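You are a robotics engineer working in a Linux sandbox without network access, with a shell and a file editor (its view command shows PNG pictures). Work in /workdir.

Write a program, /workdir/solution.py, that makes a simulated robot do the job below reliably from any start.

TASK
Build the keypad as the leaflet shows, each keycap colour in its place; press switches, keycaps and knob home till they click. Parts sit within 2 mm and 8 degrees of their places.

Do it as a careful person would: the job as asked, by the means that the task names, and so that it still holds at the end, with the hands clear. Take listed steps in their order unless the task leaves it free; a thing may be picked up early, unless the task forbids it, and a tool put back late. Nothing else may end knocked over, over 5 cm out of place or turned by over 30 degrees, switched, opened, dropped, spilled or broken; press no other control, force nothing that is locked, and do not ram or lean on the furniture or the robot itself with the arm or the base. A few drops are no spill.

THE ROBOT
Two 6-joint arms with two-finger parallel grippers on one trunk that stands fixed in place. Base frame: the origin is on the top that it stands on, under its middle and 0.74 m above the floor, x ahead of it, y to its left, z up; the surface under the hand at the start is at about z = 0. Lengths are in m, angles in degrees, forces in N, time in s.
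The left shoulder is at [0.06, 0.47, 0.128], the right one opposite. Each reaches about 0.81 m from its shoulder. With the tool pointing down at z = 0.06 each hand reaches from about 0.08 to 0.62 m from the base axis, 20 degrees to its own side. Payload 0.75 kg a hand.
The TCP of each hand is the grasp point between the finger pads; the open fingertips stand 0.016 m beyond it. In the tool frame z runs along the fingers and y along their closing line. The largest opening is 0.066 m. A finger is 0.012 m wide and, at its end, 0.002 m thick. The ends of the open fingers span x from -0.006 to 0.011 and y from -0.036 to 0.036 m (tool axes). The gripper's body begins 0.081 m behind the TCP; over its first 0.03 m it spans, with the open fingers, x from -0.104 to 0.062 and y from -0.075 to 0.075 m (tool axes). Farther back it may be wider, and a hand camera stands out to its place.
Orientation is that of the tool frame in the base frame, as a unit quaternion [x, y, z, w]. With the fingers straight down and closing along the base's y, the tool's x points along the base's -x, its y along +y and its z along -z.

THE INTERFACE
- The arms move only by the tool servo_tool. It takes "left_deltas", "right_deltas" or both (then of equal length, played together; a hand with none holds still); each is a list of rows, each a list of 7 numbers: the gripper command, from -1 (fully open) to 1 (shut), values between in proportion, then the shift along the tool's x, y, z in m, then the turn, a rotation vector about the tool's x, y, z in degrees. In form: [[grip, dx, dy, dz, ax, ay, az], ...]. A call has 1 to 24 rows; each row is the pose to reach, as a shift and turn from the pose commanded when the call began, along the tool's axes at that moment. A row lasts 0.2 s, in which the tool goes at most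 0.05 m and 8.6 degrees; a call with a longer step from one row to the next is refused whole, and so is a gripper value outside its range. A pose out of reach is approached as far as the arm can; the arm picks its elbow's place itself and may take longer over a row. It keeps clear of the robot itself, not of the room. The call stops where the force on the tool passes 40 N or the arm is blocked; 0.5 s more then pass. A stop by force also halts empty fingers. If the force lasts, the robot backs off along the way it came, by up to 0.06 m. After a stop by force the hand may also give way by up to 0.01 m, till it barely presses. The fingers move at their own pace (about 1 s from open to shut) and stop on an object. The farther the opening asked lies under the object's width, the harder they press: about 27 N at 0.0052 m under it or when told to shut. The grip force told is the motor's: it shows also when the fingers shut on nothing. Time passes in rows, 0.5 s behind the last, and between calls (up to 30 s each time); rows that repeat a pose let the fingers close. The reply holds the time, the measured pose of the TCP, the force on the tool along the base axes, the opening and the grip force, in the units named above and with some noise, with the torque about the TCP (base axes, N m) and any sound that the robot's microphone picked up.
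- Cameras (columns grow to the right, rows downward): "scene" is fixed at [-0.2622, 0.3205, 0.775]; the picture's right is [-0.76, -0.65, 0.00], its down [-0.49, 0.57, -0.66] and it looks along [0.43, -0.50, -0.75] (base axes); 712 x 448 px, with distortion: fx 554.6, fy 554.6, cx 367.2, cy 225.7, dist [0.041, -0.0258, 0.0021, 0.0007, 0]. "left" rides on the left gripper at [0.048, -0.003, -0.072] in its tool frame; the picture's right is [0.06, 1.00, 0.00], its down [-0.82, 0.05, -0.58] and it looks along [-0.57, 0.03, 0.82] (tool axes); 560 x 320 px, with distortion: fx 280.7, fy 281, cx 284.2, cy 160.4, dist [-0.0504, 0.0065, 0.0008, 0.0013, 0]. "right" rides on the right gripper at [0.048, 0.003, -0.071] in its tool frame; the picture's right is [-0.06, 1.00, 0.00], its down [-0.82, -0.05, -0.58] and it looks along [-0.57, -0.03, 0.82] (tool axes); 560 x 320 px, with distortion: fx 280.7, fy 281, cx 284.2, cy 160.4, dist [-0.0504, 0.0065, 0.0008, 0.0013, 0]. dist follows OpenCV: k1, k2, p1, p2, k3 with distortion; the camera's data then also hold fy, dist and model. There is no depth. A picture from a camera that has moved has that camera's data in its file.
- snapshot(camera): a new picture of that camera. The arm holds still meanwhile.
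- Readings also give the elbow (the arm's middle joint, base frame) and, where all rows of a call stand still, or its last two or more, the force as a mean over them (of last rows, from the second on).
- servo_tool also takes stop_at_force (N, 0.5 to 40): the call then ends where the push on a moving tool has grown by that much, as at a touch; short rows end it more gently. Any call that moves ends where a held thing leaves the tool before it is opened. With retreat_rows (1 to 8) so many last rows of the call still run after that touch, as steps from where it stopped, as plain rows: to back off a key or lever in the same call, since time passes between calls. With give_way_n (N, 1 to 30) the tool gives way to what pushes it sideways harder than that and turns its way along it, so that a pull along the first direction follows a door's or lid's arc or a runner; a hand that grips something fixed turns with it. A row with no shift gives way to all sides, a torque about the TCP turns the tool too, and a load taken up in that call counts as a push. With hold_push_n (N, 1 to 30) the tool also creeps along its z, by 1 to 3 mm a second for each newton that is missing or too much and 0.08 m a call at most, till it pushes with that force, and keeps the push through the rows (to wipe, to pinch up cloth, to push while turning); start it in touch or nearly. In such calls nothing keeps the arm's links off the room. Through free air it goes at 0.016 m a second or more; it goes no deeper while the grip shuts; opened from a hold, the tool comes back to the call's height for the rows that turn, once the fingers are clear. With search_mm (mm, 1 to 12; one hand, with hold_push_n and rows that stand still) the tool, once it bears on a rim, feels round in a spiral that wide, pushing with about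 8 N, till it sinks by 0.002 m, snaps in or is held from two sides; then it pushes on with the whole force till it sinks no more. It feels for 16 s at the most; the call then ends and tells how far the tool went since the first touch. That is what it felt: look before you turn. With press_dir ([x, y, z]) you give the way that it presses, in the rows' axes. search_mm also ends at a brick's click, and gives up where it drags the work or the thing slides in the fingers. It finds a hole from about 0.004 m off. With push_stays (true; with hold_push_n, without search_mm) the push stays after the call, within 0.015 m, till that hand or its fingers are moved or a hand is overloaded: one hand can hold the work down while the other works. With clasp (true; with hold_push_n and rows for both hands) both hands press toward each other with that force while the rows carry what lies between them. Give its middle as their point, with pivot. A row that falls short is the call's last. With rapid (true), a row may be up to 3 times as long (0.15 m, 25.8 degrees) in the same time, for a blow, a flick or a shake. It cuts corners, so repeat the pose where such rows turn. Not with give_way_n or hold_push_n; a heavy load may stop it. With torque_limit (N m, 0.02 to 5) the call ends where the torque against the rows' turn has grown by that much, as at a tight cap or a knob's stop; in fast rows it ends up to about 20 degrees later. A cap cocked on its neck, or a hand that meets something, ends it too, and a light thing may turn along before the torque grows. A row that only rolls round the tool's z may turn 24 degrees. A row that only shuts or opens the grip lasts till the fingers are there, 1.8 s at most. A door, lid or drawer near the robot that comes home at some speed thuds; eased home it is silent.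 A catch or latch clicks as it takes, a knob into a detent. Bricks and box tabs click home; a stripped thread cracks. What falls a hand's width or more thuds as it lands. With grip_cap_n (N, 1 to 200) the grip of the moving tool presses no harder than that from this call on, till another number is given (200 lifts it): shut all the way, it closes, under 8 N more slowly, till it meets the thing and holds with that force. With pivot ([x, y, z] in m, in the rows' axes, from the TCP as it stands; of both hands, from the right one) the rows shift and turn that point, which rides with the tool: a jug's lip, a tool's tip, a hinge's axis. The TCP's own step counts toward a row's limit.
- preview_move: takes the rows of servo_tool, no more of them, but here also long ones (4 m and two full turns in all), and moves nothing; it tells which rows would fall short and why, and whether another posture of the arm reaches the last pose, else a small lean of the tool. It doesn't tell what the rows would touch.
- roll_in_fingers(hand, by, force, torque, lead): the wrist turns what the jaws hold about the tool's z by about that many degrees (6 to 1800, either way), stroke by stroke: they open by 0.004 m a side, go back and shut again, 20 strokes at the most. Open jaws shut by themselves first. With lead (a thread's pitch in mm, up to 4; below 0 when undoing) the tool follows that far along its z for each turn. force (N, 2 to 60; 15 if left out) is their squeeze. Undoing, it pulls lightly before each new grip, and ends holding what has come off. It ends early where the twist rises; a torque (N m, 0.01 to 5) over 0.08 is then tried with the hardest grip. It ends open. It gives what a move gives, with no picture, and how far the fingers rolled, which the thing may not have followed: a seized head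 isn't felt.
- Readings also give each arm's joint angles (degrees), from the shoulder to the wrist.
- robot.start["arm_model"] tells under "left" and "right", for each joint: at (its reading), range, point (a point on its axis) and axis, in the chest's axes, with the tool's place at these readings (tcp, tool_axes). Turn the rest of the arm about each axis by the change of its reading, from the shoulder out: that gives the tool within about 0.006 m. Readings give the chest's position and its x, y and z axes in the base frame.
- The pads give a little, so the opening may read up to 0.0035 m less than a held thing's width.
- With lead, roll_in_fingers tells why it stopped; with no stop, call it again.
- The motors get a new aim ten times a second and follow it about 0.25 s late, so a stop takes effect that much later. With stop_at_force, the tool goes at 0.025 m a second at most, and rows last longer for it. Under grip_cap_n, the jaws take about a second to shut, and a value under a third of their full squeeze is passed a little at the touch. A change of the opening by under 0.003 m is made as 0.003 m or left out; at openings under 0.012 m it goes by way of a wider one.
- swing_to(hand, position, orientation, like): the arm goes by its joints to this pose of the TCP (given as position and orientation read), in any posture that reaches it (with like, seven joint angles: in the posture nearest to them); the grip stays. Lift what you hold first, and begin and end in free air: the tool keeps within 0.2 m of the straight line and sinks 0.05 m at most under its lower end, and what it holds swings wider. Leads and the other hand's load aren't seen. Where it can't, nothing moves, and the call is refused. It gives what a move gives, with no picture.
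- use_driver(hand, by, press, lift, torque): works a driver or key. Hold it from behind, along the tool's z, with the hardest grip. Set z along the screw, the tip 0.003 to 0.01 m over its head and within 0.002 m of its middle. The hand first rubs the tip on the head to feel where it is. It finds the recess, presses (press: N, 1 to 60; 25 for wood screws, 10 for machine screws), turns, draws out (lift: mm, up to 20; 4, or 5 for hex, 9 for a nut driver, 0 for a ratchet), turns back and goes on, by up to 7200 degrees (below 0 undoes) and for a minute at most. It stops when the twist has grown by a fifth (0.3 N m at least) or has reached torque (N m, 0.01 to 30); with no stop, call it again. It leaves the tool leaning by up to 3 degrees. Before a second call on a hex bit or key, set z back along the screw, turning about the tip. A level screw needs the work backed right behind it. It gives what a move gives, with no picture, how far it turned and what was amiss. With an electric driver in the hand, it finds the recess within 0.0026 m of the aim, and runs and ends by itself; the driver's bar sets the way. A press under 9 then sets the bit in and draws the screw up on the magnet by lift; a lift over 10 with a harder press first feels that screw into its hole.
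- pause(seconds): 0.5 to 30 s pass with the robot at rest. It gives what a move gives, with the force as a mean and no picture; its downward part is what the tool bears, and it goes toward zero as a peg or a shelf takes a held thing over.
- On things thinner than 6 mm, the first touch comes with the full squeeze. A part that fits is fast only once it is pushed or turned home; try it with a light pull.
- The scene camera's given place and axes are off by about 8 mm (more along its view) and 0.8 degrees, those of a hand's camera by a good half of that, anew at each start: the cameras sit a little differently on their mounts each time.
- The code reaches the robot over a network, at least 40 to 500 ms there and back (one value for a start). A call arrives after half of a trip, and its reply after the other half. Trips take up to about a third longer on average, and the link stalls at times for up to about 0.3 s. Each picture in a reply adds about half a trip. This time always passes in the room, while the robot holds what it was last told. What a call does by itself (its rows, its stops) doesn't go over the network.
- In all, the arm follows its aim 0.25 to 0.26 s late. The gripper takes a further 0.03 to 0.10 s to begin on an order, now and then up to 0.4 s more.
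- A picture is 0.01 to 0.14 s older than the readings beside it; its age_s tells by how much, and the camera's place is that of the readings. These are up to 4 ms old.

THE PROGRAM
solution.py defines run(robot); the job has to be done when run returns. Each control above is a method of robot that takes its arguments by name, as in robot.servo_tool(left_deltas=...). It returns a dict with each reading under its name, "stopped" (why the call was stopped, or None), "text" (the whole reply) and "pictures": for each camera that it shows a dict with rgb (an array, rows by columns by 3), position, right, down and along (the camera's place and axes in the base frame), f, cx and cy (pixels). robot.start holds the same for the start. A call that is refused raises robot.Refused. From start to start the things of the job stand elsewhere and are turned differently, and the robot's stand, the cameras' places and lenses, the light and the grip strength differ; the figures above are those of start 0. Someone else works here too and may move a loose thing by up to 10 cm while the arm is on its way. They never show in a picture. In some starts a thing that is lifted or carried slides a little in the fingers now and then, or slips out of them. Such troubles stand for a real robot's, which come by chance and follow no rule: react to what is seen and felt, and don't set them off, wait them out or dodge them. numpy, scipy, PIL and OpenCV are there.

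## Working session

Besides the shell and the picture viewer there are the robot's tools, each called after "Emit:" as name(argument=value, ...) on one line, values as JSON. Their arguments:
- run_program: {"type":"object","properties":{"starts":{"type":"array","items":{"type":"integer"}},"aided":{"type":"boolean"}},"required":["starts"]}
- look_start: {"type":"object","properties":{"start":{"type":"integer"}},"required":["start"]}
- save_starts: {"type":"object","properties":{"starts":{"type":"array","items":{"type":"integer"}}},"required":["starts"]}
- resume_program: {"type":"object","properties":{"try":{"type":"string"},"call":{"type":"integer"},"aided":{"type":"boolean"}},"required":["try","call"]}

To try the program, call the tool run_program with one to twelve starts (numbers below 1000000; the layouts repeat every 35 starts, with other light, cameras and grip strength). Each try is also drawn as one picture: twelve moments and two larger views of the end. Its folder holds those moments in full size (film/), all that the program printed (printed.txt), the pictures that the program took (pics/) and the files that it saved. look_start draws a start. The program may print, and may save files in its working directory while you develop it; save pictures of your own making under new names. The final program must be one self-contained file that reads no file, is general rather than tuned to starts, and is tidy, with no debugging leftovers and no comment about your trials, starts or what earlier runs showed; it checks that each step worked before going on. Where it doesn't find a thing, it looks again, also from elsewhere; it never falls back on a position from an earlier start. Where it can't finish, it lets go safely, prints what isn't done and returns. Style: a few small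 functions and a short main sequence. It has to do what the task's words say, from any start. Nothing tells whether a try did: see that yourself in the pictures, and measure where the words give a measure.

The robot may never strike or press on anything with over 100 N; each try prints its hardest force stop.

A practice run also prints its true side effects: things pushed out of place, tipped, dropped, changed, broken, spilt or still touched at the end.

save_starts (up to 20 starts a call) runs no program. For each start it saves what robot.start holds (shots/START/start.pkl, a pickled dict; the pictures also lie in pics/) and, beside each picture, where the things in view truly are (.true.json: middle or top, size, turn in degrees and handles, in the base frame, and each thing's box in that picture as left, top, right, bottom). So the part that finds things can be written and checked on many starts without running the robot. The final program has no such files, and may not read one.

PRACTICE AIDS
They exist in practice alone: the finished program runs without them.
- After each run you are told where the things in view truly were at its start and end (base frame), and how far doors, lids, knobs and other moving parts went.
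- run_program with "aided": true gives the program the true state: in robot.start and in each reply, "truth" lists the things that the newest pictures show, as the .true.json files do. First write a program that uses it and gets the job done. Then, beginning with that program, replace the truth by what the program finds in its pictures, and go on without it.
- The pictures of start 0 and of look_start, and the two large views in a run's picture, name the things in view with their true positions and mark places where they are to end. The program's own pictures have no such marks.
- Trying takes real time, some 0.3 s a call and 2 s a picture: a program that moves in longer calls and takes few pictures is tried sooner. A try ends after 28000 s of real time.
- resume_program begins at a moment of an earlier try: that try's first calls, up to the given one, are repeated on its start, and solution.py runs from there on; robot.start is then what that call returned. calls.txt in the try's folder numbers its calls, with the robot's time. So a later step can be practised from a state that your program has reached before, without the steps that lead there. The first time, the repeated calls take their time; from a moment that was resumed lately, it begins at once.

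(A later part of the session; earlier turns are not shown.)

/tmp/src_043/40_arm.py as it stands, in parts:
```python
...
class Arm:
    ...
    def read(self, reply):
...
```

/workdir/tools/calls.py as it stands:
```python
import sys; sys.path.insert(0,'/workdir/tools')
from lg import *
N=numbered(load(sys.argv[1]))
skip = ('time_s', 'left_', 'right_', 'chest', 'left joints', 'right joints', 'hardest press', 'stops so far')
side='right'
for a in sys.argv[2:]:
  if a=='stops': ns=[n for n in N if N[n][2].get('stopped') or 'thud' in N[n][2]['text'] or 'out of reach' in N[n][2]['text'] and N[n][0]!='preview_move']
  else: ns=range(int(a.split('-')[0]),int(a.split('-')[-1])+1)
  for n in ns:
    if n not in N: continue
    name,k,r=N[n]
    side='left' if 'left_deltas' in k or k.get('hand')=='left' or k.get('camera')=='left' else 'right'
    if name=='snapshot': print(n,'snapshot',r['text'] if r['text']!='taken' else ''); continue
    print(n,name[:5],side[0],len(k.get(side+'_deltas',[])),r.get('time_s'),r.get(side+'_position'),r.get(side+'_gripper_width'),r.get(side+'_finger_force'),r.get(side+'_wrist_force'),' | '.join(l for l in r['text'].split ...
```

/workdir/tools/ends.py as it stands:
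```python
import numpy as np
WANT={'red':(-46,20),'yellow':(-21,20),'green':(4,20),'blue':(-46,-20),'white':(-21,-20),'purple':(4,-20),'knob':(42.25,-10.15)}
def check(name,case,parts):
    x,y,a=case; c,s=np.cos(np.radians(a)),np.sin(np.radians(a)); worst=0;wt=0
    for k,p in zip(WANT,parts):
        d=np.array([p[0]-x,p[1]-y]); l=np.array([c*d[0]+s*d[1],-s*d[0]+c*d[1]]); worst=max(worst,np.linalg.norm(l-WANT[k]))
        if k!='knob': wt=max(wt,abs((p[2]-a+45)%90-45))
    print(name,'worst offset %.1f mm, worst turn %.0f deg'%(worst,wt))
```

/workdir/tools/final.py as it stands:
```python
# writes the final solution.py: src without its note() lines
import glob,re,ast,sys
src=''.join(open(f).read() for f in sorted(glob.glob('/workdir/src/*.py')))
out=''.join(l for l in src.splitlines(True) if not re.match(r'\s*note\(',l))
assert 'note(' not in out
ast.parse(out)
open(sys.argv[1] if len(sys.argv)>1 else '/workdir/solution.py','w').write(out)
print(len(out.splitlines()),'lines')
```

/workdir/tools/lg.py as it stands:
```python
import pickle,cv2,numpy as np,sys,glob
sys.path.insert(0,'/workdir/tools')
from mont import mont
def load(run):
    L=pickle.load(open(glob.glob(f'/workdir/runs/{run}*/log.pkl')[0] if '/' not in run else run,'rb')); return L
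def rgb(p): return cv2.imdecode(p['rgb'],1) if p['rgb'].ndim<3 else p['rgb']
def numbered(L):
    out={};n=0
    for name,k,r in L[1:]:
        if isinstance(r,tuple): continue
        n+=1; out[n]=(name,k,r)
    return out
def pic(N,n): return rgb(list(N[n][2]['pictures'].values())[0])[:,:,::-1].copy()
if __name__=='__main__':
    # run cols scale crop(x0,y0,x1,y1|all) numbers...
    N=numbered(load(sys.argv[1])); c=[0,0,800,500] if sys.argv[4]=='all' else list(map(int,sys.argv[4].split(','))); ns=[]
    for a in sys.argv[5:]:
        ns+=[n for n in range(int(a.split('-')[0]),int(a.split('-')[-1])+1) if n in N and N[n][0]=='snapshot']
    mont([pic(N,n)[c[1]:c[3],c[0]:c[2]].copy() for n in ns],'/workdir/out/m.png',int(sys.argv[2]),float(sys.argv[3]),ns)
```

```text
.....................................................................................................................................................................................................................................................................................................................................................................................................................................................................................................................................................................................................................................................................................................................................................................................................................................................................................................................................................................................................................................................................................................................................................................................................................................................................................................................................................................................................................................................................................................................................................................................................................................................................................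..............................................................................................................................................................................................................................................................................................................................................................................................................................................................................................................................................................................................................................................................................................................................................................................................................................................................................................................

start 164: the program ran to its end; ended at 863 s after 465 calls; force stops 0; side effects: none; picture: runs/044_start164/film.png
truly, at the start (base frame, m): keypad case middle [0.289, -0.065, 0.016], turned 179.0 degrees; key switch middle [0.425, -0.164, 0.008], turned -5.0 degrees; red keycap middle [0.205, -0.379, 0.005], turned 101.0 degrees; key switch middle [0.317, 0.053, 0.008], turned 94.0 degrees; yellow keycap middle [0.267, -0.367, 0.005], turned -89.0 degrees; key switch middle [0.321, -0.283, 0.008], turned 145.0 degrees; green keycap middle [0.401, -0.207, 0.005], turned -145.0 degrees; key switch middle [0.4, -0.311, 0.008], turned -152.0 degrees; blue keycap middle [0.408, -0.445, 0.005], turned 172.0 degrees; key switch middle [0.219, -0.162, 0.008], turned -21.0 degrees; white keycap middle [0.207, -0.513, 0.005], turned 10.0 degrees; key switch middle [0.448, 0.005,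 0.008], turned -113.0 degrees; purple keycap middle [0.456, -0.447, 0.005], turned -125.0 degrees; volume knob middle [0.352, -0.379, 0.008], turned -140.0 degrees; red power module middle [0.273, 0.21, 0.008], turned -96.0 degrees; blue timer module middle [0.333, 0.21, 0.006], turned -82.0 degrees
truly, at the end (base frame, m): keypad case middle [0.288, -0.066, 0.016], turned 178.0 degrees; red keycap middle [0.334, -0.088, 0.03], turned 177.0 degrees; key switch middle [0.335, -0.048, 0.021], turned -92.0 degrees; yellow keycap middle [0.309, -0.087, 0.03], turned -93.0 degrees; green keycap middle [0.284, -0.086, 0.03], turned 178.0 degrees; blue keycap middle [0.335, -0.048, 0.03], turned -93.0 degrees; white keycap middle [0.31, -0.047, 0.03], turned -3.0 degrees; key switch middle [0.285, -0.046, 0.021], turned 88.0 degrees; purple keycap middle [0.285, -0.046, 0.03], turned -92.0 degrees; volume knob middle [0.247, -0.055, 0.029], turned -82.0 degrees; clock base middle [0.303, 0.46, 0.024], turned -90.0 degrees; gold cover plate middle [0.423, 0.46, 0.014], turned -88.0 degrees; cover rest middle [0.423, 0.46, 0.006], turned -90.0 degrees; round buzzer middle [0.333, 0.285, 0.006], turned -90.0 degrees; black sleeve middle [0.388, 0.285, 0.01], turned 90.0 degrees; controller chip middle [0.273, 0.285, 0.004], turned -85.0 degrees
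................................................................................................................................................................................................................................................................................................................................................................................................................................................................................................................................................................................................................................................................................................................................................................................................................................................................................................................................................................................................................................................................................................................................................................................................................................................................................................................................................................................................................................................................................................................................................................................................................................................................................................................................................................................................................................................................................................................................................................................................................................................................................................................................................................................................................................................................................................................................................................................................................................................................................................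...................................................................................................

start 168: the program ran to its end; ended at 751 s after 484 calls; force stops 0; side effects: none; picture: runs/044_start168/film.png
truly, at the start (base frame, m): keypad case middle [0.179, 0.04, 0.016], turned 156.0 degrees; key switch middle [0.156, 0.171, 0.008], turned -17.0 degrees; red keycap middle [0.228, -0.336, 0.005], turned -48.0 degrees; key switch middle [0.341, -0.01, 0.008], turned -62.0 degrees; yellow keycap middle [0.4, 0.032, 0.005], turned -76.0 degrees; key switch middle [0.139, -0.237, 0.008], turned -111.0 degrees; green keycap middle [0.179, -0.21, 0.005], turned -38.0 degrees; key switch middle [0.31, -0.33, 0.008], turned 172.0 degrees; blue keycap middle [0.274, -0.097, 0.005], turned -136.0 degrees; key switch middle [0.199, -0.138, 0.008], turned -28.0 degrees; white keycap middle [0.244, -0.162, 0.005], turned 34.0 degrees; key switch middle [0.222, -0.059, 0.008], turned 43.0 degrees; purple keycap middle [0.415, -0.276, 0.005], turned 64.0 degrees; volume knob middle [0.295, 0.021, 0.008], turned 161.0 degrees; blue timer module middle [0.283, 0.26, 0.006], turned -82.0 degrees; brass thumb nut middle [0.395, 0.27, 0.007], turned -90.0 degrees
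truly, at the end (base frame, m): keypad case middle [0.178, 0.038, 0.016], turned 154.0 degrees; key switch middle [0.183, 0.057, 0.021], turned 64.0 degrees; red keycap middle [0.211, 0.0, 0.03], turned -26.0 degrees; key switch middle [0.206, 0.047, 0.021], turned 64.0 degrees; yellow keycap middle [0.189, 0.011, 0.03], turned -25.0 degrees; green keycap middle [0.166, 0.021, 0.03], turned -115.0 degrees; blue keycap middle [0.228, 0.036, 0.03], turned -116.0 degrees; white keycap middle [0.206, 0.047, 0.03], turned 154.0 degrees; purple keycap middle [0.183, 0.057, 0.03], turned -25.0 degrees; volume knob middle [0.145, 0.065, 0.029], turned -166.0 degrees; gold cover plate middle [0.373, 0.51, 0.014], turned -88.0 degrees; cover rest middle [0.373, 0.51, 0.006], turned -90.0 degrees; clock base middle [0.253, 0.51, 0.024], turned -90.0 degrees; black sleeve middle [0.338, 0.335, 0.01], turned 90.0 degrees; round buzzer middle [0.283, 0.335, 0.006], turned -90.0 degrees; brass thumb nut middle [0.395, 0.33, 0.007], turned -90.0 degrees
...............................................................................................................................................................................................................................................................................................................................................................................................................................................................................................................................................................................................................................................................................................................................................................................................................................................................................................................................................................................................................................................................................................................................................................................................................................................................................................................................................................................................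....................................................................................................................................................................................................................................................................................................................................................................................................................................................................................................................................................................................................................................................................................................................................................................................................................................................................................................................................................................................................................................................................................................................................................................................................

start 169: the program ran to its end; ended at 765 s after 568 calls; force stops 0; side effects: none; picture: runs/044_start169/film.png
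truly, at the start (base frame, m): keypad case middle [0.037, -0.291, 0.016], turned -110.0 degrees; key switch middle [0.269, 0.086, 0.008], turned -176.0 degrees; red keycap middle [0.324, -0.193, 0.005], turned -68.0 degrees; key switch middle [0.199, -0.176, 0.008], turned -59.0 degrees; yellow keycap middle [0.225, -0.115, 0.005], turned -23.0 degrees; key switch middle [0.285, -0.084, 0.008], turned -44.0 degrees; green keycap middle [0.315, -0.348, 0.005], turned -40.0 degrees; key switch middle [0.231, 0.059, 0.008], turned 123.0 degrees; blue keycap middle [0.337, -0.289, 0.005], turned 62.0 degrees; key switch middle [0.134, 0.116, 0.008], turned 13.0 degrees; white keycap middle [0.238, 0.017, 0.005], turned 54.0 degrees; key switch middle [0.38, -0.176, 0.008], turned -19.0 degrees; purple keycap middle [0.263, -0.176, 0.005], turned 139.0 degrees; volume knob middle [0.378, -0.402, 0.008], turned -132.0 degrees; clock leaflet middle [0.567, 0.51, 0.133], turned -90.0 degrees; gold cover plate middle [0.373, 0.51, 0.014], turned -88.0 degrees
truly, at the end (base frame, m): keypad case middle [0.077, -0.291, 0.016], turned -135.0 degrees; red keycap middle [0.124, -0.273, 0.03], turned -45.0 degrees; yellow keycap middle [0.106, -0.29, 0.03], turned -45.0 degrees; green keycap middle [0.088, -0.308, 0.03], turned -46.0 degrees; blue keycap middle [0.095, -0.244, 0.03], turned 45.0 degrees; key switch middle [0.06, -0.279, 0.021], turned 135.0 degrees; white keycap middle [0.078, -0.262, 0.03], turned 135.0 degrees; purple keycap middle [0.06, -0.279, 0.03], turned 135.0 degrees; volume knob middle [0.04, -0.313, 0.029], turned -103.0 degrees; gold cover plate middle [0.373, 0.51, 0.014], turned -88.0 degrees; black sleeve middle [0.338, 0.335, 0.01], turned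 90.0 degrees; round buzzer middle [0.283, 0.335, 0.006], turned -90.0 degrees; brass thumb nut middle [0.395, 0.33, 0.007], turned -90.0 degrees; controller chip middle [0.223, 0.335, 0.004], turned -85.0 degrees; black sleeve middle [0.338, 0.28, 0.01], turned 90.0 degrees; clock leaflet middle [0.567, 0.51, 0.133], turned -90.0 degrees
...........................................................................................................................................................................................................................................................................................................................................................................................................................................................................................................................................................................................................................................................................................................................................................................................................................................................................................................................................................................................................................................................................................................................................................................................................................................................................................................................................................................................................................................................................................................................................................................................................................................................................................................................................................................................................................................................................................................................................................................................................................................................................................................................................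........................................................................................................................................................................................................................................................................................................................................................................................................................................................
```

```bash
cd /workdir; python tools/sum.py 044; grep -l WEDGED runs/044*/printed.txt; python tools/calls.py 044_start146 stops | cut -c1-260 | head; python - <<'E'
exec(open('/workdir/tools/ends.py').read())
check(140,(205,169,-168),[(254,159,15),(229,154,13),(205,148,-168),(246,198,103),(221,193,12),(197,188,102),(162,170,0)])
check(141,(197,-243,-177),[(244,-261,-83),(219,-262,-87),(194,-264,93),(242,-221,3),(217,-222,3),(192,-224,-176),(155,-236,0)])
check(144,(245,-142,-174),[(293,-158,96),(268,-160,96),(243,-163,6),(289,-118,-84),(264,-120,-174),(239,-123,-84),(202,-137,0)])
check(146,(373,34,179),[(418,12,-1),(393,13,88),(368,14,89),(419,52,-91),(394,53,-93),(369,54,178),(331,45,0)])
check(148,(269,-121,11),[(220,-109,-79),(245,-105,101),(269,-100,11),(227,-149,101),(252,-144,-79),(276,-140,11),(312,-123,0)])
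check(150,(276,-117,20),[(226,-114,-160),(249,-106,20),(273,-97,-160),(239,-152,-70),(263,-143,-161),(286,-135,-160),(319,-113,0)])
check(152,(403,-307,102),[(393,-357,-169),(388,-332,-168),(383,-308,-168),(432,-348,11),(427,-324,-168),(422,-299,-78),(404,-264,0)])
check(153,(213,-334,-35),[(187,-291,-35),(208,-306,145),(228,-320,145),(164,-324,145),(185,-338,-35),(205,-353,55),(242,-366,0)])
check(154,(203,-95,-88),[(221,-48,-178),(222,-73,-89),(223,-98,-87),(181,-49,92),(182,-74,-88),(183,-99,94),(195,-137,0)])
check(164,(288,-66,178),[(334,-88,177),(309,-87,-93),(284,-86,178),(335,-48,-93),(310,-47,-3),(285,-46,-92),(247,-55,0)])
check(168,(178,38,154),[(211,0,-26),(189,11,-25),(166,21,-115),(228,36,-116),(206,47,154),(183,57,-25),(145,65,0)])
check(169,(77,-291,-135),[(124,-273,-45),(106,-290,-45),(88,-308,-46),(95,-244,45),(78,-262,135),(60,-279,135),(40,-313,0)])
E
```

```text
044_start140  oooo+++++++++++++ <66 swiL0ooooo''''dp=1 <126 swiL0''dp''T=1 <166 swiL-8''''''d''d'dp=1 <216 swi0>' <237 swiL-15''''dp=1 <274 swi-35'''''''dp=1 <313 swi-29'''d'dp=1 <347 red-29''dp=1 <384 yel-29>' LOST(yellow keycap@394)+ <400 yel43>' <419 yelL0''dp=1 <461 gre-22>' <482 greL-15''dp=1 <510 bluL-22''dp=1 <536 whi0>'' <559 whiL-15'''dp=1 <589 purL-15''dp=1 <614 kno-29''d'''''dp=1
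044_start141  oooo+++++++++++++ <71 swi0''=1 <93 swi0 LOST(switch@99)+ <103 swi-8'''dp=1 <131 swi0' SLIPPED(switch [265.96@144)SSe RESCUE(switch right@179)'e RESCUE(switch right@218)''+ <257 swi-8'''dp=1 <284 swi-22'''dp=1 <311 swi-22'''dp=1 <338 swi-35'''''dp=1 <371 red0's'd'dp=1 <405 yel-15''dp=1 <430 gre0''dp=1 <455 blu0''=1 <477 whi-8''dp=1 <507 pur-8''dp=1 <533 kno0''''dp=1
044_start144  oooo+++++++++++++ <71 swi0''d'=1 <100 swi0'''dp=1 <127 swi0'' SLIPPED(switch [@146)S=1 <154 swi-8'''dp'T=1 <208 swi-8''''dp=1 <238 swiL-15ooooo'''''''''d'd''''dp=1 <323 red0''''dp=1 <356 yel0'''dp=1 <384 gre0''dp=1 <410 blu0''dp=1 <435 whi0'''dp=1 <463 pur0''dp=1 <489 kno0''dps''T=1
044_start146  oooo++++++++++++++ <71 swi-15''''''dp=1 <105 swi-8''''''dp=1 <152 swi-8''dp=1 <179 swiL0ooooo BLOCKED(@215) <215 swiL-8''''''dp=1 <251 swi-15'''''dp=1 <286 swi-15''''dp=1 <318 red-15'''dp=1 <347 yel-8'''d'dp=1 <385 gre-8''dp=1 <415 blu-22'''dp''T''''''U <478 blu-20> SLIPPED(blue keycap@488)SSe RESCUE(blue keycap@510)''+ <538 bluL-8''dp=1 <564 whi-29''''''dp=1 <600 pur-22''dp'T''''''U <659 pur-16>SS <688 purL-8''''''dp=1 <732 kno-8''''dp=1
044_start148  oooo+++++++++++++ <71 swi0''dp=1 <96 swi0''dp=1 <122 swi0''d''''d''dp=1 <170 swi0''dp=1 <195 swi0''dp=1 <221 swi0''''dp=1 <251 red0''dp=1 <277 yel0''dp=1 <304 gre0''dp=1 <339 blu-15'''dp=1 <366 whi0''''d'dp=1 <403 pur-15''dp=1 <428 kno0''''''sd'''sd'sd'sdps''T=1
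044_start150  oooo+++++++++++++ <71 swi0''dp=1 <97 swi0''dp=1 <123 swi0'' SLIPPED(switch [295.38@138)SSeee RESCUE(switch right@209)'+ <239 swi-15'''dp'T=1 <286 swi0''d''dp=1 <320 swi0'''dp=1 <348 swi-8''''dp=1 <385 red0'''dp=1 <413 yel0''dp=1 <440 gre0''dp=1 <466 blu0'''dp=1 <494 whi0'''dp=1 <522 pur0''dp=1 <550 kno-8''''dp=1
044_start152  oooo+++++++++++++ <71 swi0''dp=1 <97 swi0'''''dp=1 <128 swi0''dps''d''''''d''dp'dp <213 swi1>SS <242 swi-8''''d'''d'dp=1 <289 swi-15'''''dp=1 <338 swi-22'' SLIPPED(switch [435.03@359)SSe RESCUE(switch right@395)'''+ <431 swi0'''''=1 <460 swi29'''''dps'T=1 <507 red0'''dp=1 <539 yel0''dp=1 <564 gre0''dp=1 <589 blu0'''dp=1 <617 whi-8''=1 <639 pur0''''dp=1 <668 kno0'''sdps?s''d'''dps''''T=1
044_start153  oooo+++++++++++++ <73 swi0''dp=1 <101 swi0''dp=1 <126 swi-8'''''dp=1 <164 swi-8'''dp=1 <199 swi-29''dp=1 <228 swi-35''''''dp=1 <263 red0''dp=1 <289 yel0''dp=1 <315 gre0''dp=1 <352 blu-8''dp=1 <389 whi-8''dp=1 <424 pur0''dp=1 <453 kno0''dps'T=1
044_start154  oooo+++++++++++++ <71 swi0'''''dp=1 <102 swi0''''d'''dp=1 <142 swi0''dp=1 <167 swiL-8ooooo''dp=1 <223 swi-29''''dp'T=1 <270 swi-29'''''''dp=1 <305 red0''''dp=1 <335 yel0'''dp=1 <363 gre0''''dp=1 <393 blu0''dp=1 <419 whi0''dp=1 <446 pur-22''dp=1 <473 kno-8'''dp=1
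044_start164  oooo+++++++++++++ <72 swi0'''dp=1 <99 swi0'''''dp=1 <131 swi0''dp=1 <156 swi-8'''dp=1 <185 swi0'''''dp=1 <217 swi-15''''''dp=1 <259 red0''dp=1 <285 yel0''dp=1 <311 gre0''dp=1 <337 blu0'''dp=1 <375 whi0'''''dp=1 <409 pur0''dp=1 <435 kno0'''dp=1
044_start168  oooo+++++++++++++ <71 swi0''dp=1 <96 swi0''''''d''dp=1 <138 swi-8''dp=1 <163 swi0''dp=1 <189 swi0'''dp=1 <217 swiL0ooooo''dp=1 <274 red0'''''dp=1 <308 yelL0'''''dp=1 <344 gre-8'''dp=1 <374 blu0''dp=1 <400 whi0''dp=1 <426 pur-8''dp=1 <452 knoL-8''dp=1
044_start169  oooo+++++++++++++ <68 swi-29''''dp=1 SLIDE(switch right@99)'ooo <138 swi-15'''dp=1 <166 swi-22's''dp=1 <195 swi-15'''dp=1 <223 swi-22'''''dp=1 <254 swiL-15>ooooo' <310 swi-35''''''dp=1 <356 red-8''dp=1 <381 yel-15'''dp=1 <409 gre-22''dp=1 <434 blu-15''dp=1 <459 whi-22'''''dp=1 <492 pur-29''''dp=1 <526 kno-29''''dps'T=1
213 servo l 4 341.6 [0.2, -0.0626, 0.0543] 0.0269 0.0 [0.3, 2.7, 2.9] left hand out of reach, approached as far as the arm can: row 1 (row 1: the arm would meet the robot's body; short by 0.006 m and 0.0 degrees)
215 servo l 10 343.1 [0.1999, -0.0625, 0.0539] 0.0269 0.0 [-0.5, 2.5, 2.5] left hand out of reach, approached as far as the arm can: row 1 (row 1: the arm would meet the robot's body; short by 0.004 m and 1.0 degrees)
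458 servo r 5 746.4 [0.4209, 0.0303, 0.0496] 0.0 0.3 [-9.1, -9.2, -1.2] stopped in row 5 (right hand): the force on the tool passed its limit at 40 N (the readings are from after the stop); the commanded pose is now the measured one
488 servo r 24 791.1 [0.3862, 0.0072, 0.06] 0.0 0.1 [-5.4, -7.3, -2.3] stopped in row 5 (right hand): the held thing left the tool; the commanded pose is now the measured one
140 worst offset 0.7 mm, worst turn 3 deg
141 worst offset 1.2 mm, worst turn 4 deg
144 worst offset 0.9 mm, worst turn 0 deg
146 worst offset 1.4 mm, worst turn 2 deg
148 worst offset 1.1 mm, worst turn 0 deg
150 worst offset 0.9 mm, worst turn 1 deg
152 worst offset 0.9 mm, worst turn 1 deg
153 worst offset 0.8 mm, worst turn 0 deg
154 worst offset 0.9 mm, worst turn 2 deg
164 worst offset 1.1 mm, worst turn 1 deg
168 worst offset 0.9 mm, worst turn 1 deg
169 worst offset 0.7 mm, worst turn 1 deg
```

```bash
cd /workdir && python tools/final.py && wc solution.py && awk 'length>120' solution.py | head; grep -n "note(\|pickle\|open(\|print(" solution.py; python -c "import ast;ast.parse(open('solution.py').read());print('ok')"; cp solution.py /tmp/final_v2.py; python -m pyflakes solution.py 2>&1 | head
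```

```text
2087 lines
  2087  12249 103029 solution.py
2086:        print("Stopped:", repr(reason), "- not done:", ", ".join(name for name, _ in job.bench.open_steps()))
ok
python3.13: No module named pyflakes
```

```bash
cd /workdir && sed -n 1,420p solution.py
```

```text
"""Builds the keypad of the leaflet: six switches, six keycaps and the knob, each pressed home.

The arms' readings are some degrees off, so everything is measured with the hands' cameras. Edge models
of the case, the parts and the fingers are fitted to the pictures, and one Kalman filter learns from them
both where the things are and how the arms err. A step counts as done when its part is heard to click or
stays put under a light pull. A part that has been moved or has slipped is searched for and taken again.
"""

import re
from collections import namedtuple
from contextlib import suppress
from copy import copy
from itertools import product

import cv2
import numpy as np
from scipy.ndimage import gaussian_filter
from scipy.spatial import ConvexHull
from scipy.spatial.transform import Rotation

MM = 0.001
DEG = np.pi / 180


# ---------------------------------------------------------------- poses

def pose(position=(0, 0, 0), rotation=None):
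    matrix = np.eye(4)
    matrix[:3, 3] = position
    if rotation is not None:
        matrix[:3, :3] = rotation
    return matrix


def about_y(angle):
    c, s = np.cos(angle), np.sin(angle)
    return np.array([[c, 0, s], [0, 1, 0], [-s, 0, c]])


def about_z(angle):
    c, s = np.cos(angle), np.sin(angle)
    return np.array([[c, -s, 0], [s, c, 0], [0, 0, 1]])


def flat(x, y, yaw, z=0.0):
    """The pose of something that stands level."""
    return pose((x, y, z), about_z(yaw))


def from_twist(twist):
    return pose(twist[:3], cv2.Rodrigues(np.array(twist[3:], float))[0])


def to_twist(matrix):
    return np.r_[matrix[:3, 3], Rotation.from_matrix(matrix[:3, :3]).as_rotvec()]


def inverse(matrix):
    rotation = matrix[:3, :3].T
    return pose(-rotation @ matrix[:3, 3], rotation)


def apply(matrix, points):
    return np.asarray(points) @ matrix[:3, :3].T + matrix[:3, 3]


def raised(matrix, height):
    return pose((0, 0, height)) @ matrix


def heading(matrix):
    return np.arctan2(matrix[1, 0], matrix[0, 0])


def distance_between(first, second):
    return np.linalg.norm(first[:2, 3] - second[:2, 3])


def pointing_down(position, yaw, tilt=0.0):
    """A tool pose whose camera faces along yaw; tilt swings the fingers that way too."""
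    return pose(position, about_z(yaw) @ about_y(np.pi - tilt))


# ---------------------------------------------------------------- kinematics

UPPER_ARM = np.array([0.05955, 0.0, 0.3])
FOREARM = 0.3
WRIST_TO_TCP = 0.1998


def forward(shoulder, q):
    """The tool's pose at the joint angles q; all roll joints count anticlockwise."""
    upper = about_z(q[0]) @ about_y(q[1])
    fore = upper @ about_y(q[2])
    tool = fore @ about_z(q[3]) @ about_y(q[4]) @ about_z(q[5])
    return pose(shoulder + upper @ UPPER_ARM + fore[:, 2] * FOREARM + tool[:, 2] * WRIST_TO_TCP, tool)


def backward(shoulder, tool):
    """The elbow-up joint angles for a tool pose; beyond reach, those of the arm stretched toward it."""
    wrist = tool[:3, 3] - tool[:3, 2] * WRIST_TO_TCP - shoulder
    upper = np.linalg.norm(UPPER_ARM)
    span = np.clip(np.linalg.norm(wrist), 0.01, upper + FOREARM - 0.1 * MM)
    lean = np.arctan2(np.hypot(*wrist[:2]), wrist[2])
    first = lean - np.arccos((upper ** 2 + span ** 2 - FOREARM ** 2) / (2 * upper * span))
    second = lean + np.arccos((FOREARM ** 2 + span ** 2 - upper ** 2) / (2 * FOREARM * span))
    swing, lift = np.arctan2(wrist[1], wrist[0]), first - np.arctan2(UPPER_ARM[0], UPPER_ARM[2])
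    rest = (about_z(swing) @ about_y(second)).T @ tool[:3, :3]
    return np.array([swing, lift, second - lift, np.arctan2(rest[1, 2], rest[0, 2]),
                     np.arccos(np.clip(rest[2, 2], -1, 1)), np.arctan2(rest[2, 1], -rest[2, 0])])


def jacobian(shoulder, q):
    """The tool's twist, in its own axes, for a turn of each joint."""
    back = inverse(forward(shoulder, q))
    return np.array([to_twist(back @ forward(shoulder, q + step)) for step in np.eye(6) * 1e-6]).T / 1e-6


def fused_joints(shoulder, q, tool):
    """The joint angles that agree best with both the rounded joint readings and the tool's reading."""
    weights = 0.033 * DEG / np.repeat([0.1 * MM, 0.06 * DEG], 3)
    slopes = jacobian(shoulder, q) * weights[:, None]
    miss = weights * to_twist(inverse(forward(shoulder, q)) @ tool)
    return q + np.linalg.solve(slopes.T @ slopes + np.eye(6), slopes.T @ miss)


# ---------------------------------------------------------------- shapes (sizes in mm)

def rectangle(width, depth, z, x=0.0, y=0.0):
    return np.array([[x + i * width / 2, y + j * depth / 2, z] for i, j in ((-1, -1), (1, -1), (1, 1), (-1, 1))])


def square(size, z, x=0.0, y=0.0):
    return rectangle(size, size, z, x, y)


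def circle(diameter, z, x=0.0, y=0.0, corners=24):
    angles, radius = np.arange(corners) * 2 * np.pi / corners, diameter / 2 / np.cos(np.pi / corners)
    return np.c_[x + np.cos(angles) * radius, y + np.sin(angles) * radius, np.full(corners, z)]


def four_fold(corners, z):
    """The ring that repeats these corners at each quarter turn."""
    return np.vstack([np.c_[corners, np.full(len(corners), z)] @ about_z(turn * np.pi / 2).T for turn in range(4)])


def outline(*rings):
    return [edge for ring in rings for edge in zip(ring, np.roll(ring, -1, axis=0))]


class Shape:
    """Edges, sampled as points with directions, and the convex solids that can hide them.

    Marks are edges that show whatever the light and the background are.
    """

    def __init__(self, edges, solids=(), marks=(), spacing=1.5):
        self.edges, self.solids = np.array([*marks, *edges], float), [np.array(solid, float) for solid in solids]
        starts, spans = self.edges[:, 0], self.edges[:, 1] - self.edges[:, 0]
        lengths = np.linalg.norm(spans, axis=1)
        counts = np.maximum(lengths // spacing - 1, 1).astype(int)
        self.edge_of = np.repeat(np.arange(len(counts)), counts)
        shares = np.concatenate([(np.arange(count) + 1) / (count + 1) for count in counts])
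        self.points = (starts[self.edge_of] + spans[self.edge_of] * shares[:, None]) * MM
        self.marked = self.edge_of < (len(marks) or len(edges))
        self.along = (spans / lengths[:, None])[self.edge_of]
        self.faces = [np.unique(ConvexHull(solid * MM).equations.round(7), axis=0) for solid in self.solids]

    def unhidden(self, eye):
        """Which points have a free line of sight to the eye."""
        free = np.ones(len(self.points), bool)
        for faces in self.faces:
            near = self.points @ faces[:, :3].T + faces[:, 3] + 0.05 * MM
            far = eye @ faces[:, :3].T + faces[:, 3]
            crossing = near / (near - far + 1e-12)
            enters = np.where(near > 0, np.where(far > 0, 2, crossing), 0).max(axis=1)
            leaves = np.where((near <= 0) & (far > 0), crossing, 1).min(axis=1)
            free &= enters >= leaves
        return free


def switch_shape():
    foot, skirt, waist, top = square(13.75, 0), square(14.85, 5.65), square(14.65, 9.3), square(12.3, 11)
    edges = outline(foot, skirt, waist, top) + list(zip(foot, square(13.75, 4.6))) + list(zip(skirt, waist))
    solids = [np.r_[foot, square(13.75, 5.65)], np.r_[skirt, waist, top], np.r_[square(3.5, 11), square(3.5, 15)]]
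    return Shape(edges, solids, outline(square(6.83, 11.05)))


def cap_shape(legend=()):
    foot, top = square(17.6, 0), square(15.5, 10)
    return Shape(outline(foot, top, square(4.8, 0)) + list(zip(foot, top)), [np.r_[foot, top]], outline(*legend))


def knob_shape():
    foot, shoulder, top = circle(26.1, 0), circle(26, 15.2), circle(24.5, 16)
    return Shape(outline(foot, shoulder, circle(7.6, 0, corners=16)), [np.r_[foot, shoulder, top]], outline(top))


PLATE = 18.0
SOCKETS = [(x, y) for y in (20, -20) for x in (-46, -21, 4)]
SHAFT = (42.25, -10.15)

# body, top, grip: heights over the part's foot, the last one of the fingertips that hold it.
# mouth, entered, home: heights of that foot in the case at the first touch, once it is safely in, and after the click.
# within: how well it must be lined up. turns: in how many ways it fits. leans: the angles at which it can lie.
# clear: the share of its edges that a close picture shows at the least.
# sure: the score that proves it when it has fallen.
Kind = namedtuple("Kind", "shape width body top grip mouth entered home within turns leans clear sure")
SWITCH = Kind(switch_shape(), width=15.6, body=11, top=15, grip=7.5, mouth=PLATE, entered=15.8, home=13.2,
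              within=0.55, turns=4, leans=(0, 40, 78, 90, 99, 127, 139), clear=0.62, sure=1.6)
CAP = Kind(cap_shape(), width=17.6, body=10, top=10, grip=3, mouth=28.2, entered=26.6, home=25,
           within=0.8, turns=4, leans=(0, 30, 65, 97, 150, 180), clear=0.7, sure=2.0)
KNOB = Kind(knob_shape(), width=26.1, body=16, top=16, grip=6, mouth=32, entered=27.5, home=21,
            within=0.7, turns=24, leans=(0, 30, 60, 90, 120, 150, 180), clear=0.45, sure=1.6)

# The keycaps in the order of the sockets, with the outlines of their legends.
KEYCAPS = {
    "red keycap": cap_shape([circle(7.4, 10, corners=12)]),
    "yellow keycap": cap_shape([four_fold([(4.15, -1), (4.15, 1), (1, 1)], 10)]),
    "green keycap": cap_shape([four_fold([(4.55, 0)], 10)]),
    "blue keycap": cap_shape([square(6.55, 10)]),
    "white keycap": cap_shape([square(2.9, 10, x, y) for x in (-2.2, 2.2) for y in (-2.2, 2.2)]),
    "purple keycap": cap_shape([four_fold([(5.4, 0), (1.27, 1.27)], 10)]),
}

# The leaflet's steps: back row before front row, switches before keycaps, the knob last.
STEPS = [*(("switch", socket) for socket in SOCKETS), *zip(KEYCAPS, SOCKETS), ("knob", SHAFT)]


def kind_of(name):
    return {"switch": SWITCH, "knob": KNOB}.get(name, CAP)


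def shape_of(name):
    return KEYCAPS.get(name, kind_of(name).shape)


def half_size(kind):
    return np.array([kind.width / 2, kind.width / 2, kind.body]) * MM


def opening(kind, play, skew=0.0):
    return (kind.width * (np.cos(skew) + abs(np.sin(skew))) + play) * MM


def in_case(xy, z, turn=0.0):
    return flat(xy[0] * MM, xy[1] * MM, turn, z * MM)


def beyond_case(points, case):
    """How far points lie outside the case, along its length and its width; below zero within it."""
    return np.abs(apply(inverse(case), points)[..., :2]) - (0.066, 0.039)


def case_shape(seated=()):
    """The case with parts on it, given as pairs of a shape and its offset."""
    top = rectangle(132, 78, PLATE)
    edges = outline(top, rectangle(32, 14, PLATE, 42.5, 22), *[square(14.35, PLATE, x, y) for x, y in SOCKETS])
    solids = [np.r_[circle(6, PLATE, *SHAFT, 8), circle(6, 32, *SHAFT, 8)], np.r_[top, rectangle(132, 78, 0)]]
    for shape, offset in seated:
        edges += list(shape.edges + offset)
        solids += [solid + offset for solid in shape.solids]
    return Shape(edges, solids, spacing=2.2)


# A finger as the hand's camera sees it, y counted outward from its pad: flank, two tip corners, inner edge.
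FINGER = np.array([[14.03, 16.63, -15.87], [8.41, 0.09, 16.32], [-1.59, -0.15, 15.13], [-20.18, 5.06, -35.0]])
TIPS = np.array([3.4, 0.0, 15.8]) * MM


def finger_outline(width, side):
    return (FINGER + (0, width / MM / 2, 0)) * (1, side, 1)


def fingers_shape(width):
    outlines = [finger_outline(width, side) for side in (-1, 1)]
    return Shape([edge for corners in outlines for edge in zip(corners, corners[1:])])


# ---------------------------------------------------------------- pictures

DIRECTIONS = 12


def camera_pose(picture):
    axes = np.array([picture["right"], picture["down"], picture["along"]]).T
    return pose(picture["position"], Rotation.from_matrix(axes).as_matrix())


def sample(image, pixels):
    pixels = np.asarray(pixels, np.float32)
    return cv2.remap(image, pixels[..., 0], pixels[..., 1], cv2.INTER_CUBIC, borderMode=cv2.BORDER_REPLICATE)


def blurred(image, radius):
    return cv2.GaussianBlur(image, (0, 0), radius)


def edge_maps(image, clear):
    """For each of several directions across an edge: how clearly each pixel shows such an edge."""
    smooth = blurred(image, 0.8)
    across, down = cv2.Sobel(smooth, -1, 1, 0) / 8, cv2.Sobel(smooth, -1, 0, 1) / 8
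    total = np.sum(across ** 2 + down ** 2, axis=2)
    angles = np.arange(DIRECTIONS) * np.pi / DIRECTIONS
    shares = [np.sum((across * np.cos(a) + down * np.sin(a)) ** 2, axis=2) / (total + 1e-3) for a in angles]
    strength = np.sqrt(total) / (np.sqrt(total) + 8)
    return [np.where(clear, share ** 4 * strength - 0.27 * strength, 0).astype(np.float32) for share in shares]


def shifted_scores(maps, pixels, normals, low, size):
    """How well edge points match the maps at every shift from low on, as a table of that size."""
    bins = np.round(np.arctan2(normals[:, 1], normals[:, 0]) * DIRECTIONS / np.pi).astype(int) % DIRECTIONS
    scores = np.zeros((size[1], size[0]), np.float32)
    height, width = maps[0].shape
    for (u, v), direction in zip(np.round(pixels + low).astype(int), bins):
        left, top, right, bottom = max(u, 0), max(v, 0), min(u + size[0], width), min(v + size[1], height)
        if left < right and top < bottom:
            scores[top - v:bottom - v, left - u:right - u] += maps[direction][top:bottom, left:right]
    return scores


class Shot:
    """A picture from a hand's camera, with the joint readings that go with it."""

    last_mapped = None, None

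    def __init__(self, arm, picture):
        self.arm = arm
        self.image = picture["rgb"].astype(np.float32)
        self.focal, self.centre = np.array([picture["f"], picture["fy"]]), np.array([picture["cx"], picture["cy"]])
        self.distortion = picture["dist"]
        self.q = arm.q
        self.clear = np.zeros(self.image.shape[:2], np.uint8)
        self.clear[3:-3, 3:-3] = 1

    def camera(self, state=None):
        return self.arm.camera(self.q, state)

    def project(self, points):
        k1, k2, p1, p2, _ = self.distortion
        x, y = np.moveaxis(np.clip(points[..., :2] / np.maximum(points[..., 2:], 0.01), -1.6, 1.6), -1, 0)
        r2 = x * x + y * y
        gain = 1 + k1 * r2 + k2 * r2 * r2
        bent = (x * gain + 2 * p1 * x * y + p2 * (r2 + 2 * x * x), y * gain + p1 * (r2 + 2 * y * y) + 2 * p2 * x * y)
        return np.stack(bent, axis=-1) * self.focal + self.centre

    def points_at(self, pixels, heights):
        """Where the rays of pixels come down to these heights."""
        plain = (np.reshape(pixels, (-1, 1, 2)) - self.centre) / self.focal
        plain = cv2.undistortPoints(plain, np.eye(3), np.array(self.distortion))[:, 0]
        camera = self.camera()
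        rays = np.c_[plain, np.ones(len(plain))] @ camera[:3, :3].T
        return camera[:3, 3] + rays * ((heights - camera[2, 3]) / np.minimum(rays[:, 2], -0.1))[:, None]

    def shows(self, pixels):
        u, v = np.moveaxis(np.clip(np.round(pixels).astype(int), 0, np.array(self.clear.shape[::-1]) - 1), -1, 0)
        return self.clear[v, u] > 0

    def cover(self, polygon, border=5):
        self.clear, polygon = self.clear.copy(), [np.round(polygon).astype(np.int32)]
        cv2.fillPoly(self.clear, polygon, 0)
        cv2.polylines(self.clear, polygon, True, 0, border)

    def cover_solid(self, view, corners, border=5):
        """Covers the convex solid with these corners, which it samples, as they may lie behind the camera."""
        chords = corners[:, None] + (corners - corners[:, None]) * np.linspace(0, 1, 9)[:, None, None, None]
        points = apply(view, chords.reshape(-1, 3))
        pixels = self.project(points[points[:, 2] > 0.02]).astype(np.float32)
        if len(pixels):
            self.cover(cv2.convexHull(pixels)[:, 0], border)

    def cover_fingers(self):
        for side in (-1, 1):
            corners = finger_outline(self.arm.width, side)
            pixels = self.project(apply(inverse(self.arm.mount()), corners * MM))
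            flank, _, _, inner = pixels
            below = inner + 3 * (inner - pixels[2])
            self.cover(np.r_[[flank + (600 * side, 0)], pixels, [below, below + (900 * side, 0)]], border=7)

    def maps(self):
        """The edge maps of what is not covered. They are large, so only the latest are kept."""
        if Shot.last_mapped[0] is not self.clear:
            Shot.last_mapped = self.clear, edge_maps(self.image, self.clear > 0)
        return Shot.last_mapped[1]

    def trace(self, shape, view):
        """Where a shape's points fall, the directions across their edges, and which are unhidden."""
        points = apply(view, shape.points)
        pixels = self.project(points)
        along = self.project(points + shape.along @ view[:3, :3].T * MM) - pixels
        lengths = np.linalg.norm(along, axis=1)
        broadside = lengths * points[:, 2] > 0.2 * MM * self.focal[0]
        normals = along[:, ::-1] * (1, -1) / (lengths[:, None] + 1e-9)
        return pixels, normals, broadside & shape.unhidden(inverse(view)[:3, 3])

    def nearest_edges(self, pixels, normals, reach):
        """How far along its normal the clearest edge lies from each pixel, and its contrast."""
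        steps = np.arange(-reach - 1.5, reach + 1.6, 0.5)
        lines = pixels[:, None] + normals[:, None] * steps[:, None]
        sideways = normals[:, None, ::-1] * (1, -1)
        colours = sum(sample(self.image, lines + sideways * side) for side in (-1, 0, 1)) / 3
        contrast = np.linalg.norm(colours[:, 4:] - colours[:, :-4], axis=2)
        before, middle, after, steps = contrast[:, :-2], contrast[:, 1:-1], contrast[:, 2:], steps[3:-3]
        merit = ((middle >= before) & (middle >= after)) * np.minimum(middle, 40) * np.exp(-(steps / reach) ** 2)
        best = np.arange(len(pixels)), merit.argmax(axis=1)
        bend = np.minimum(before[best] - 2 * middle[best] + after[best], -1e-6)
        offsets = steps[best[1]] + np.clip(0.25 * (before[best] - after[best]) / bend, -0.5, 0.5)
        return offsets, np.where(merit[best] > 0, middle[best], 0)


# ---------------------------------------------------------------- fitting shapes

class Fit:
    """A shape's pose in a picture: the expected view, bent by a twist until its edges match."""

    PIXEL_NOISE, EDGE_BIAS = 0.3, 0.2

    def __init__(self, shot, shape, view, prior, twist, reaches=(3.5, 2.5, 2.0, 1.5, 1.5)):
        self.twist, self.covariance, self.support, self.matched = twist, prior, 0.0, 0
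        certainty = np.linalg.inv(prior)
```

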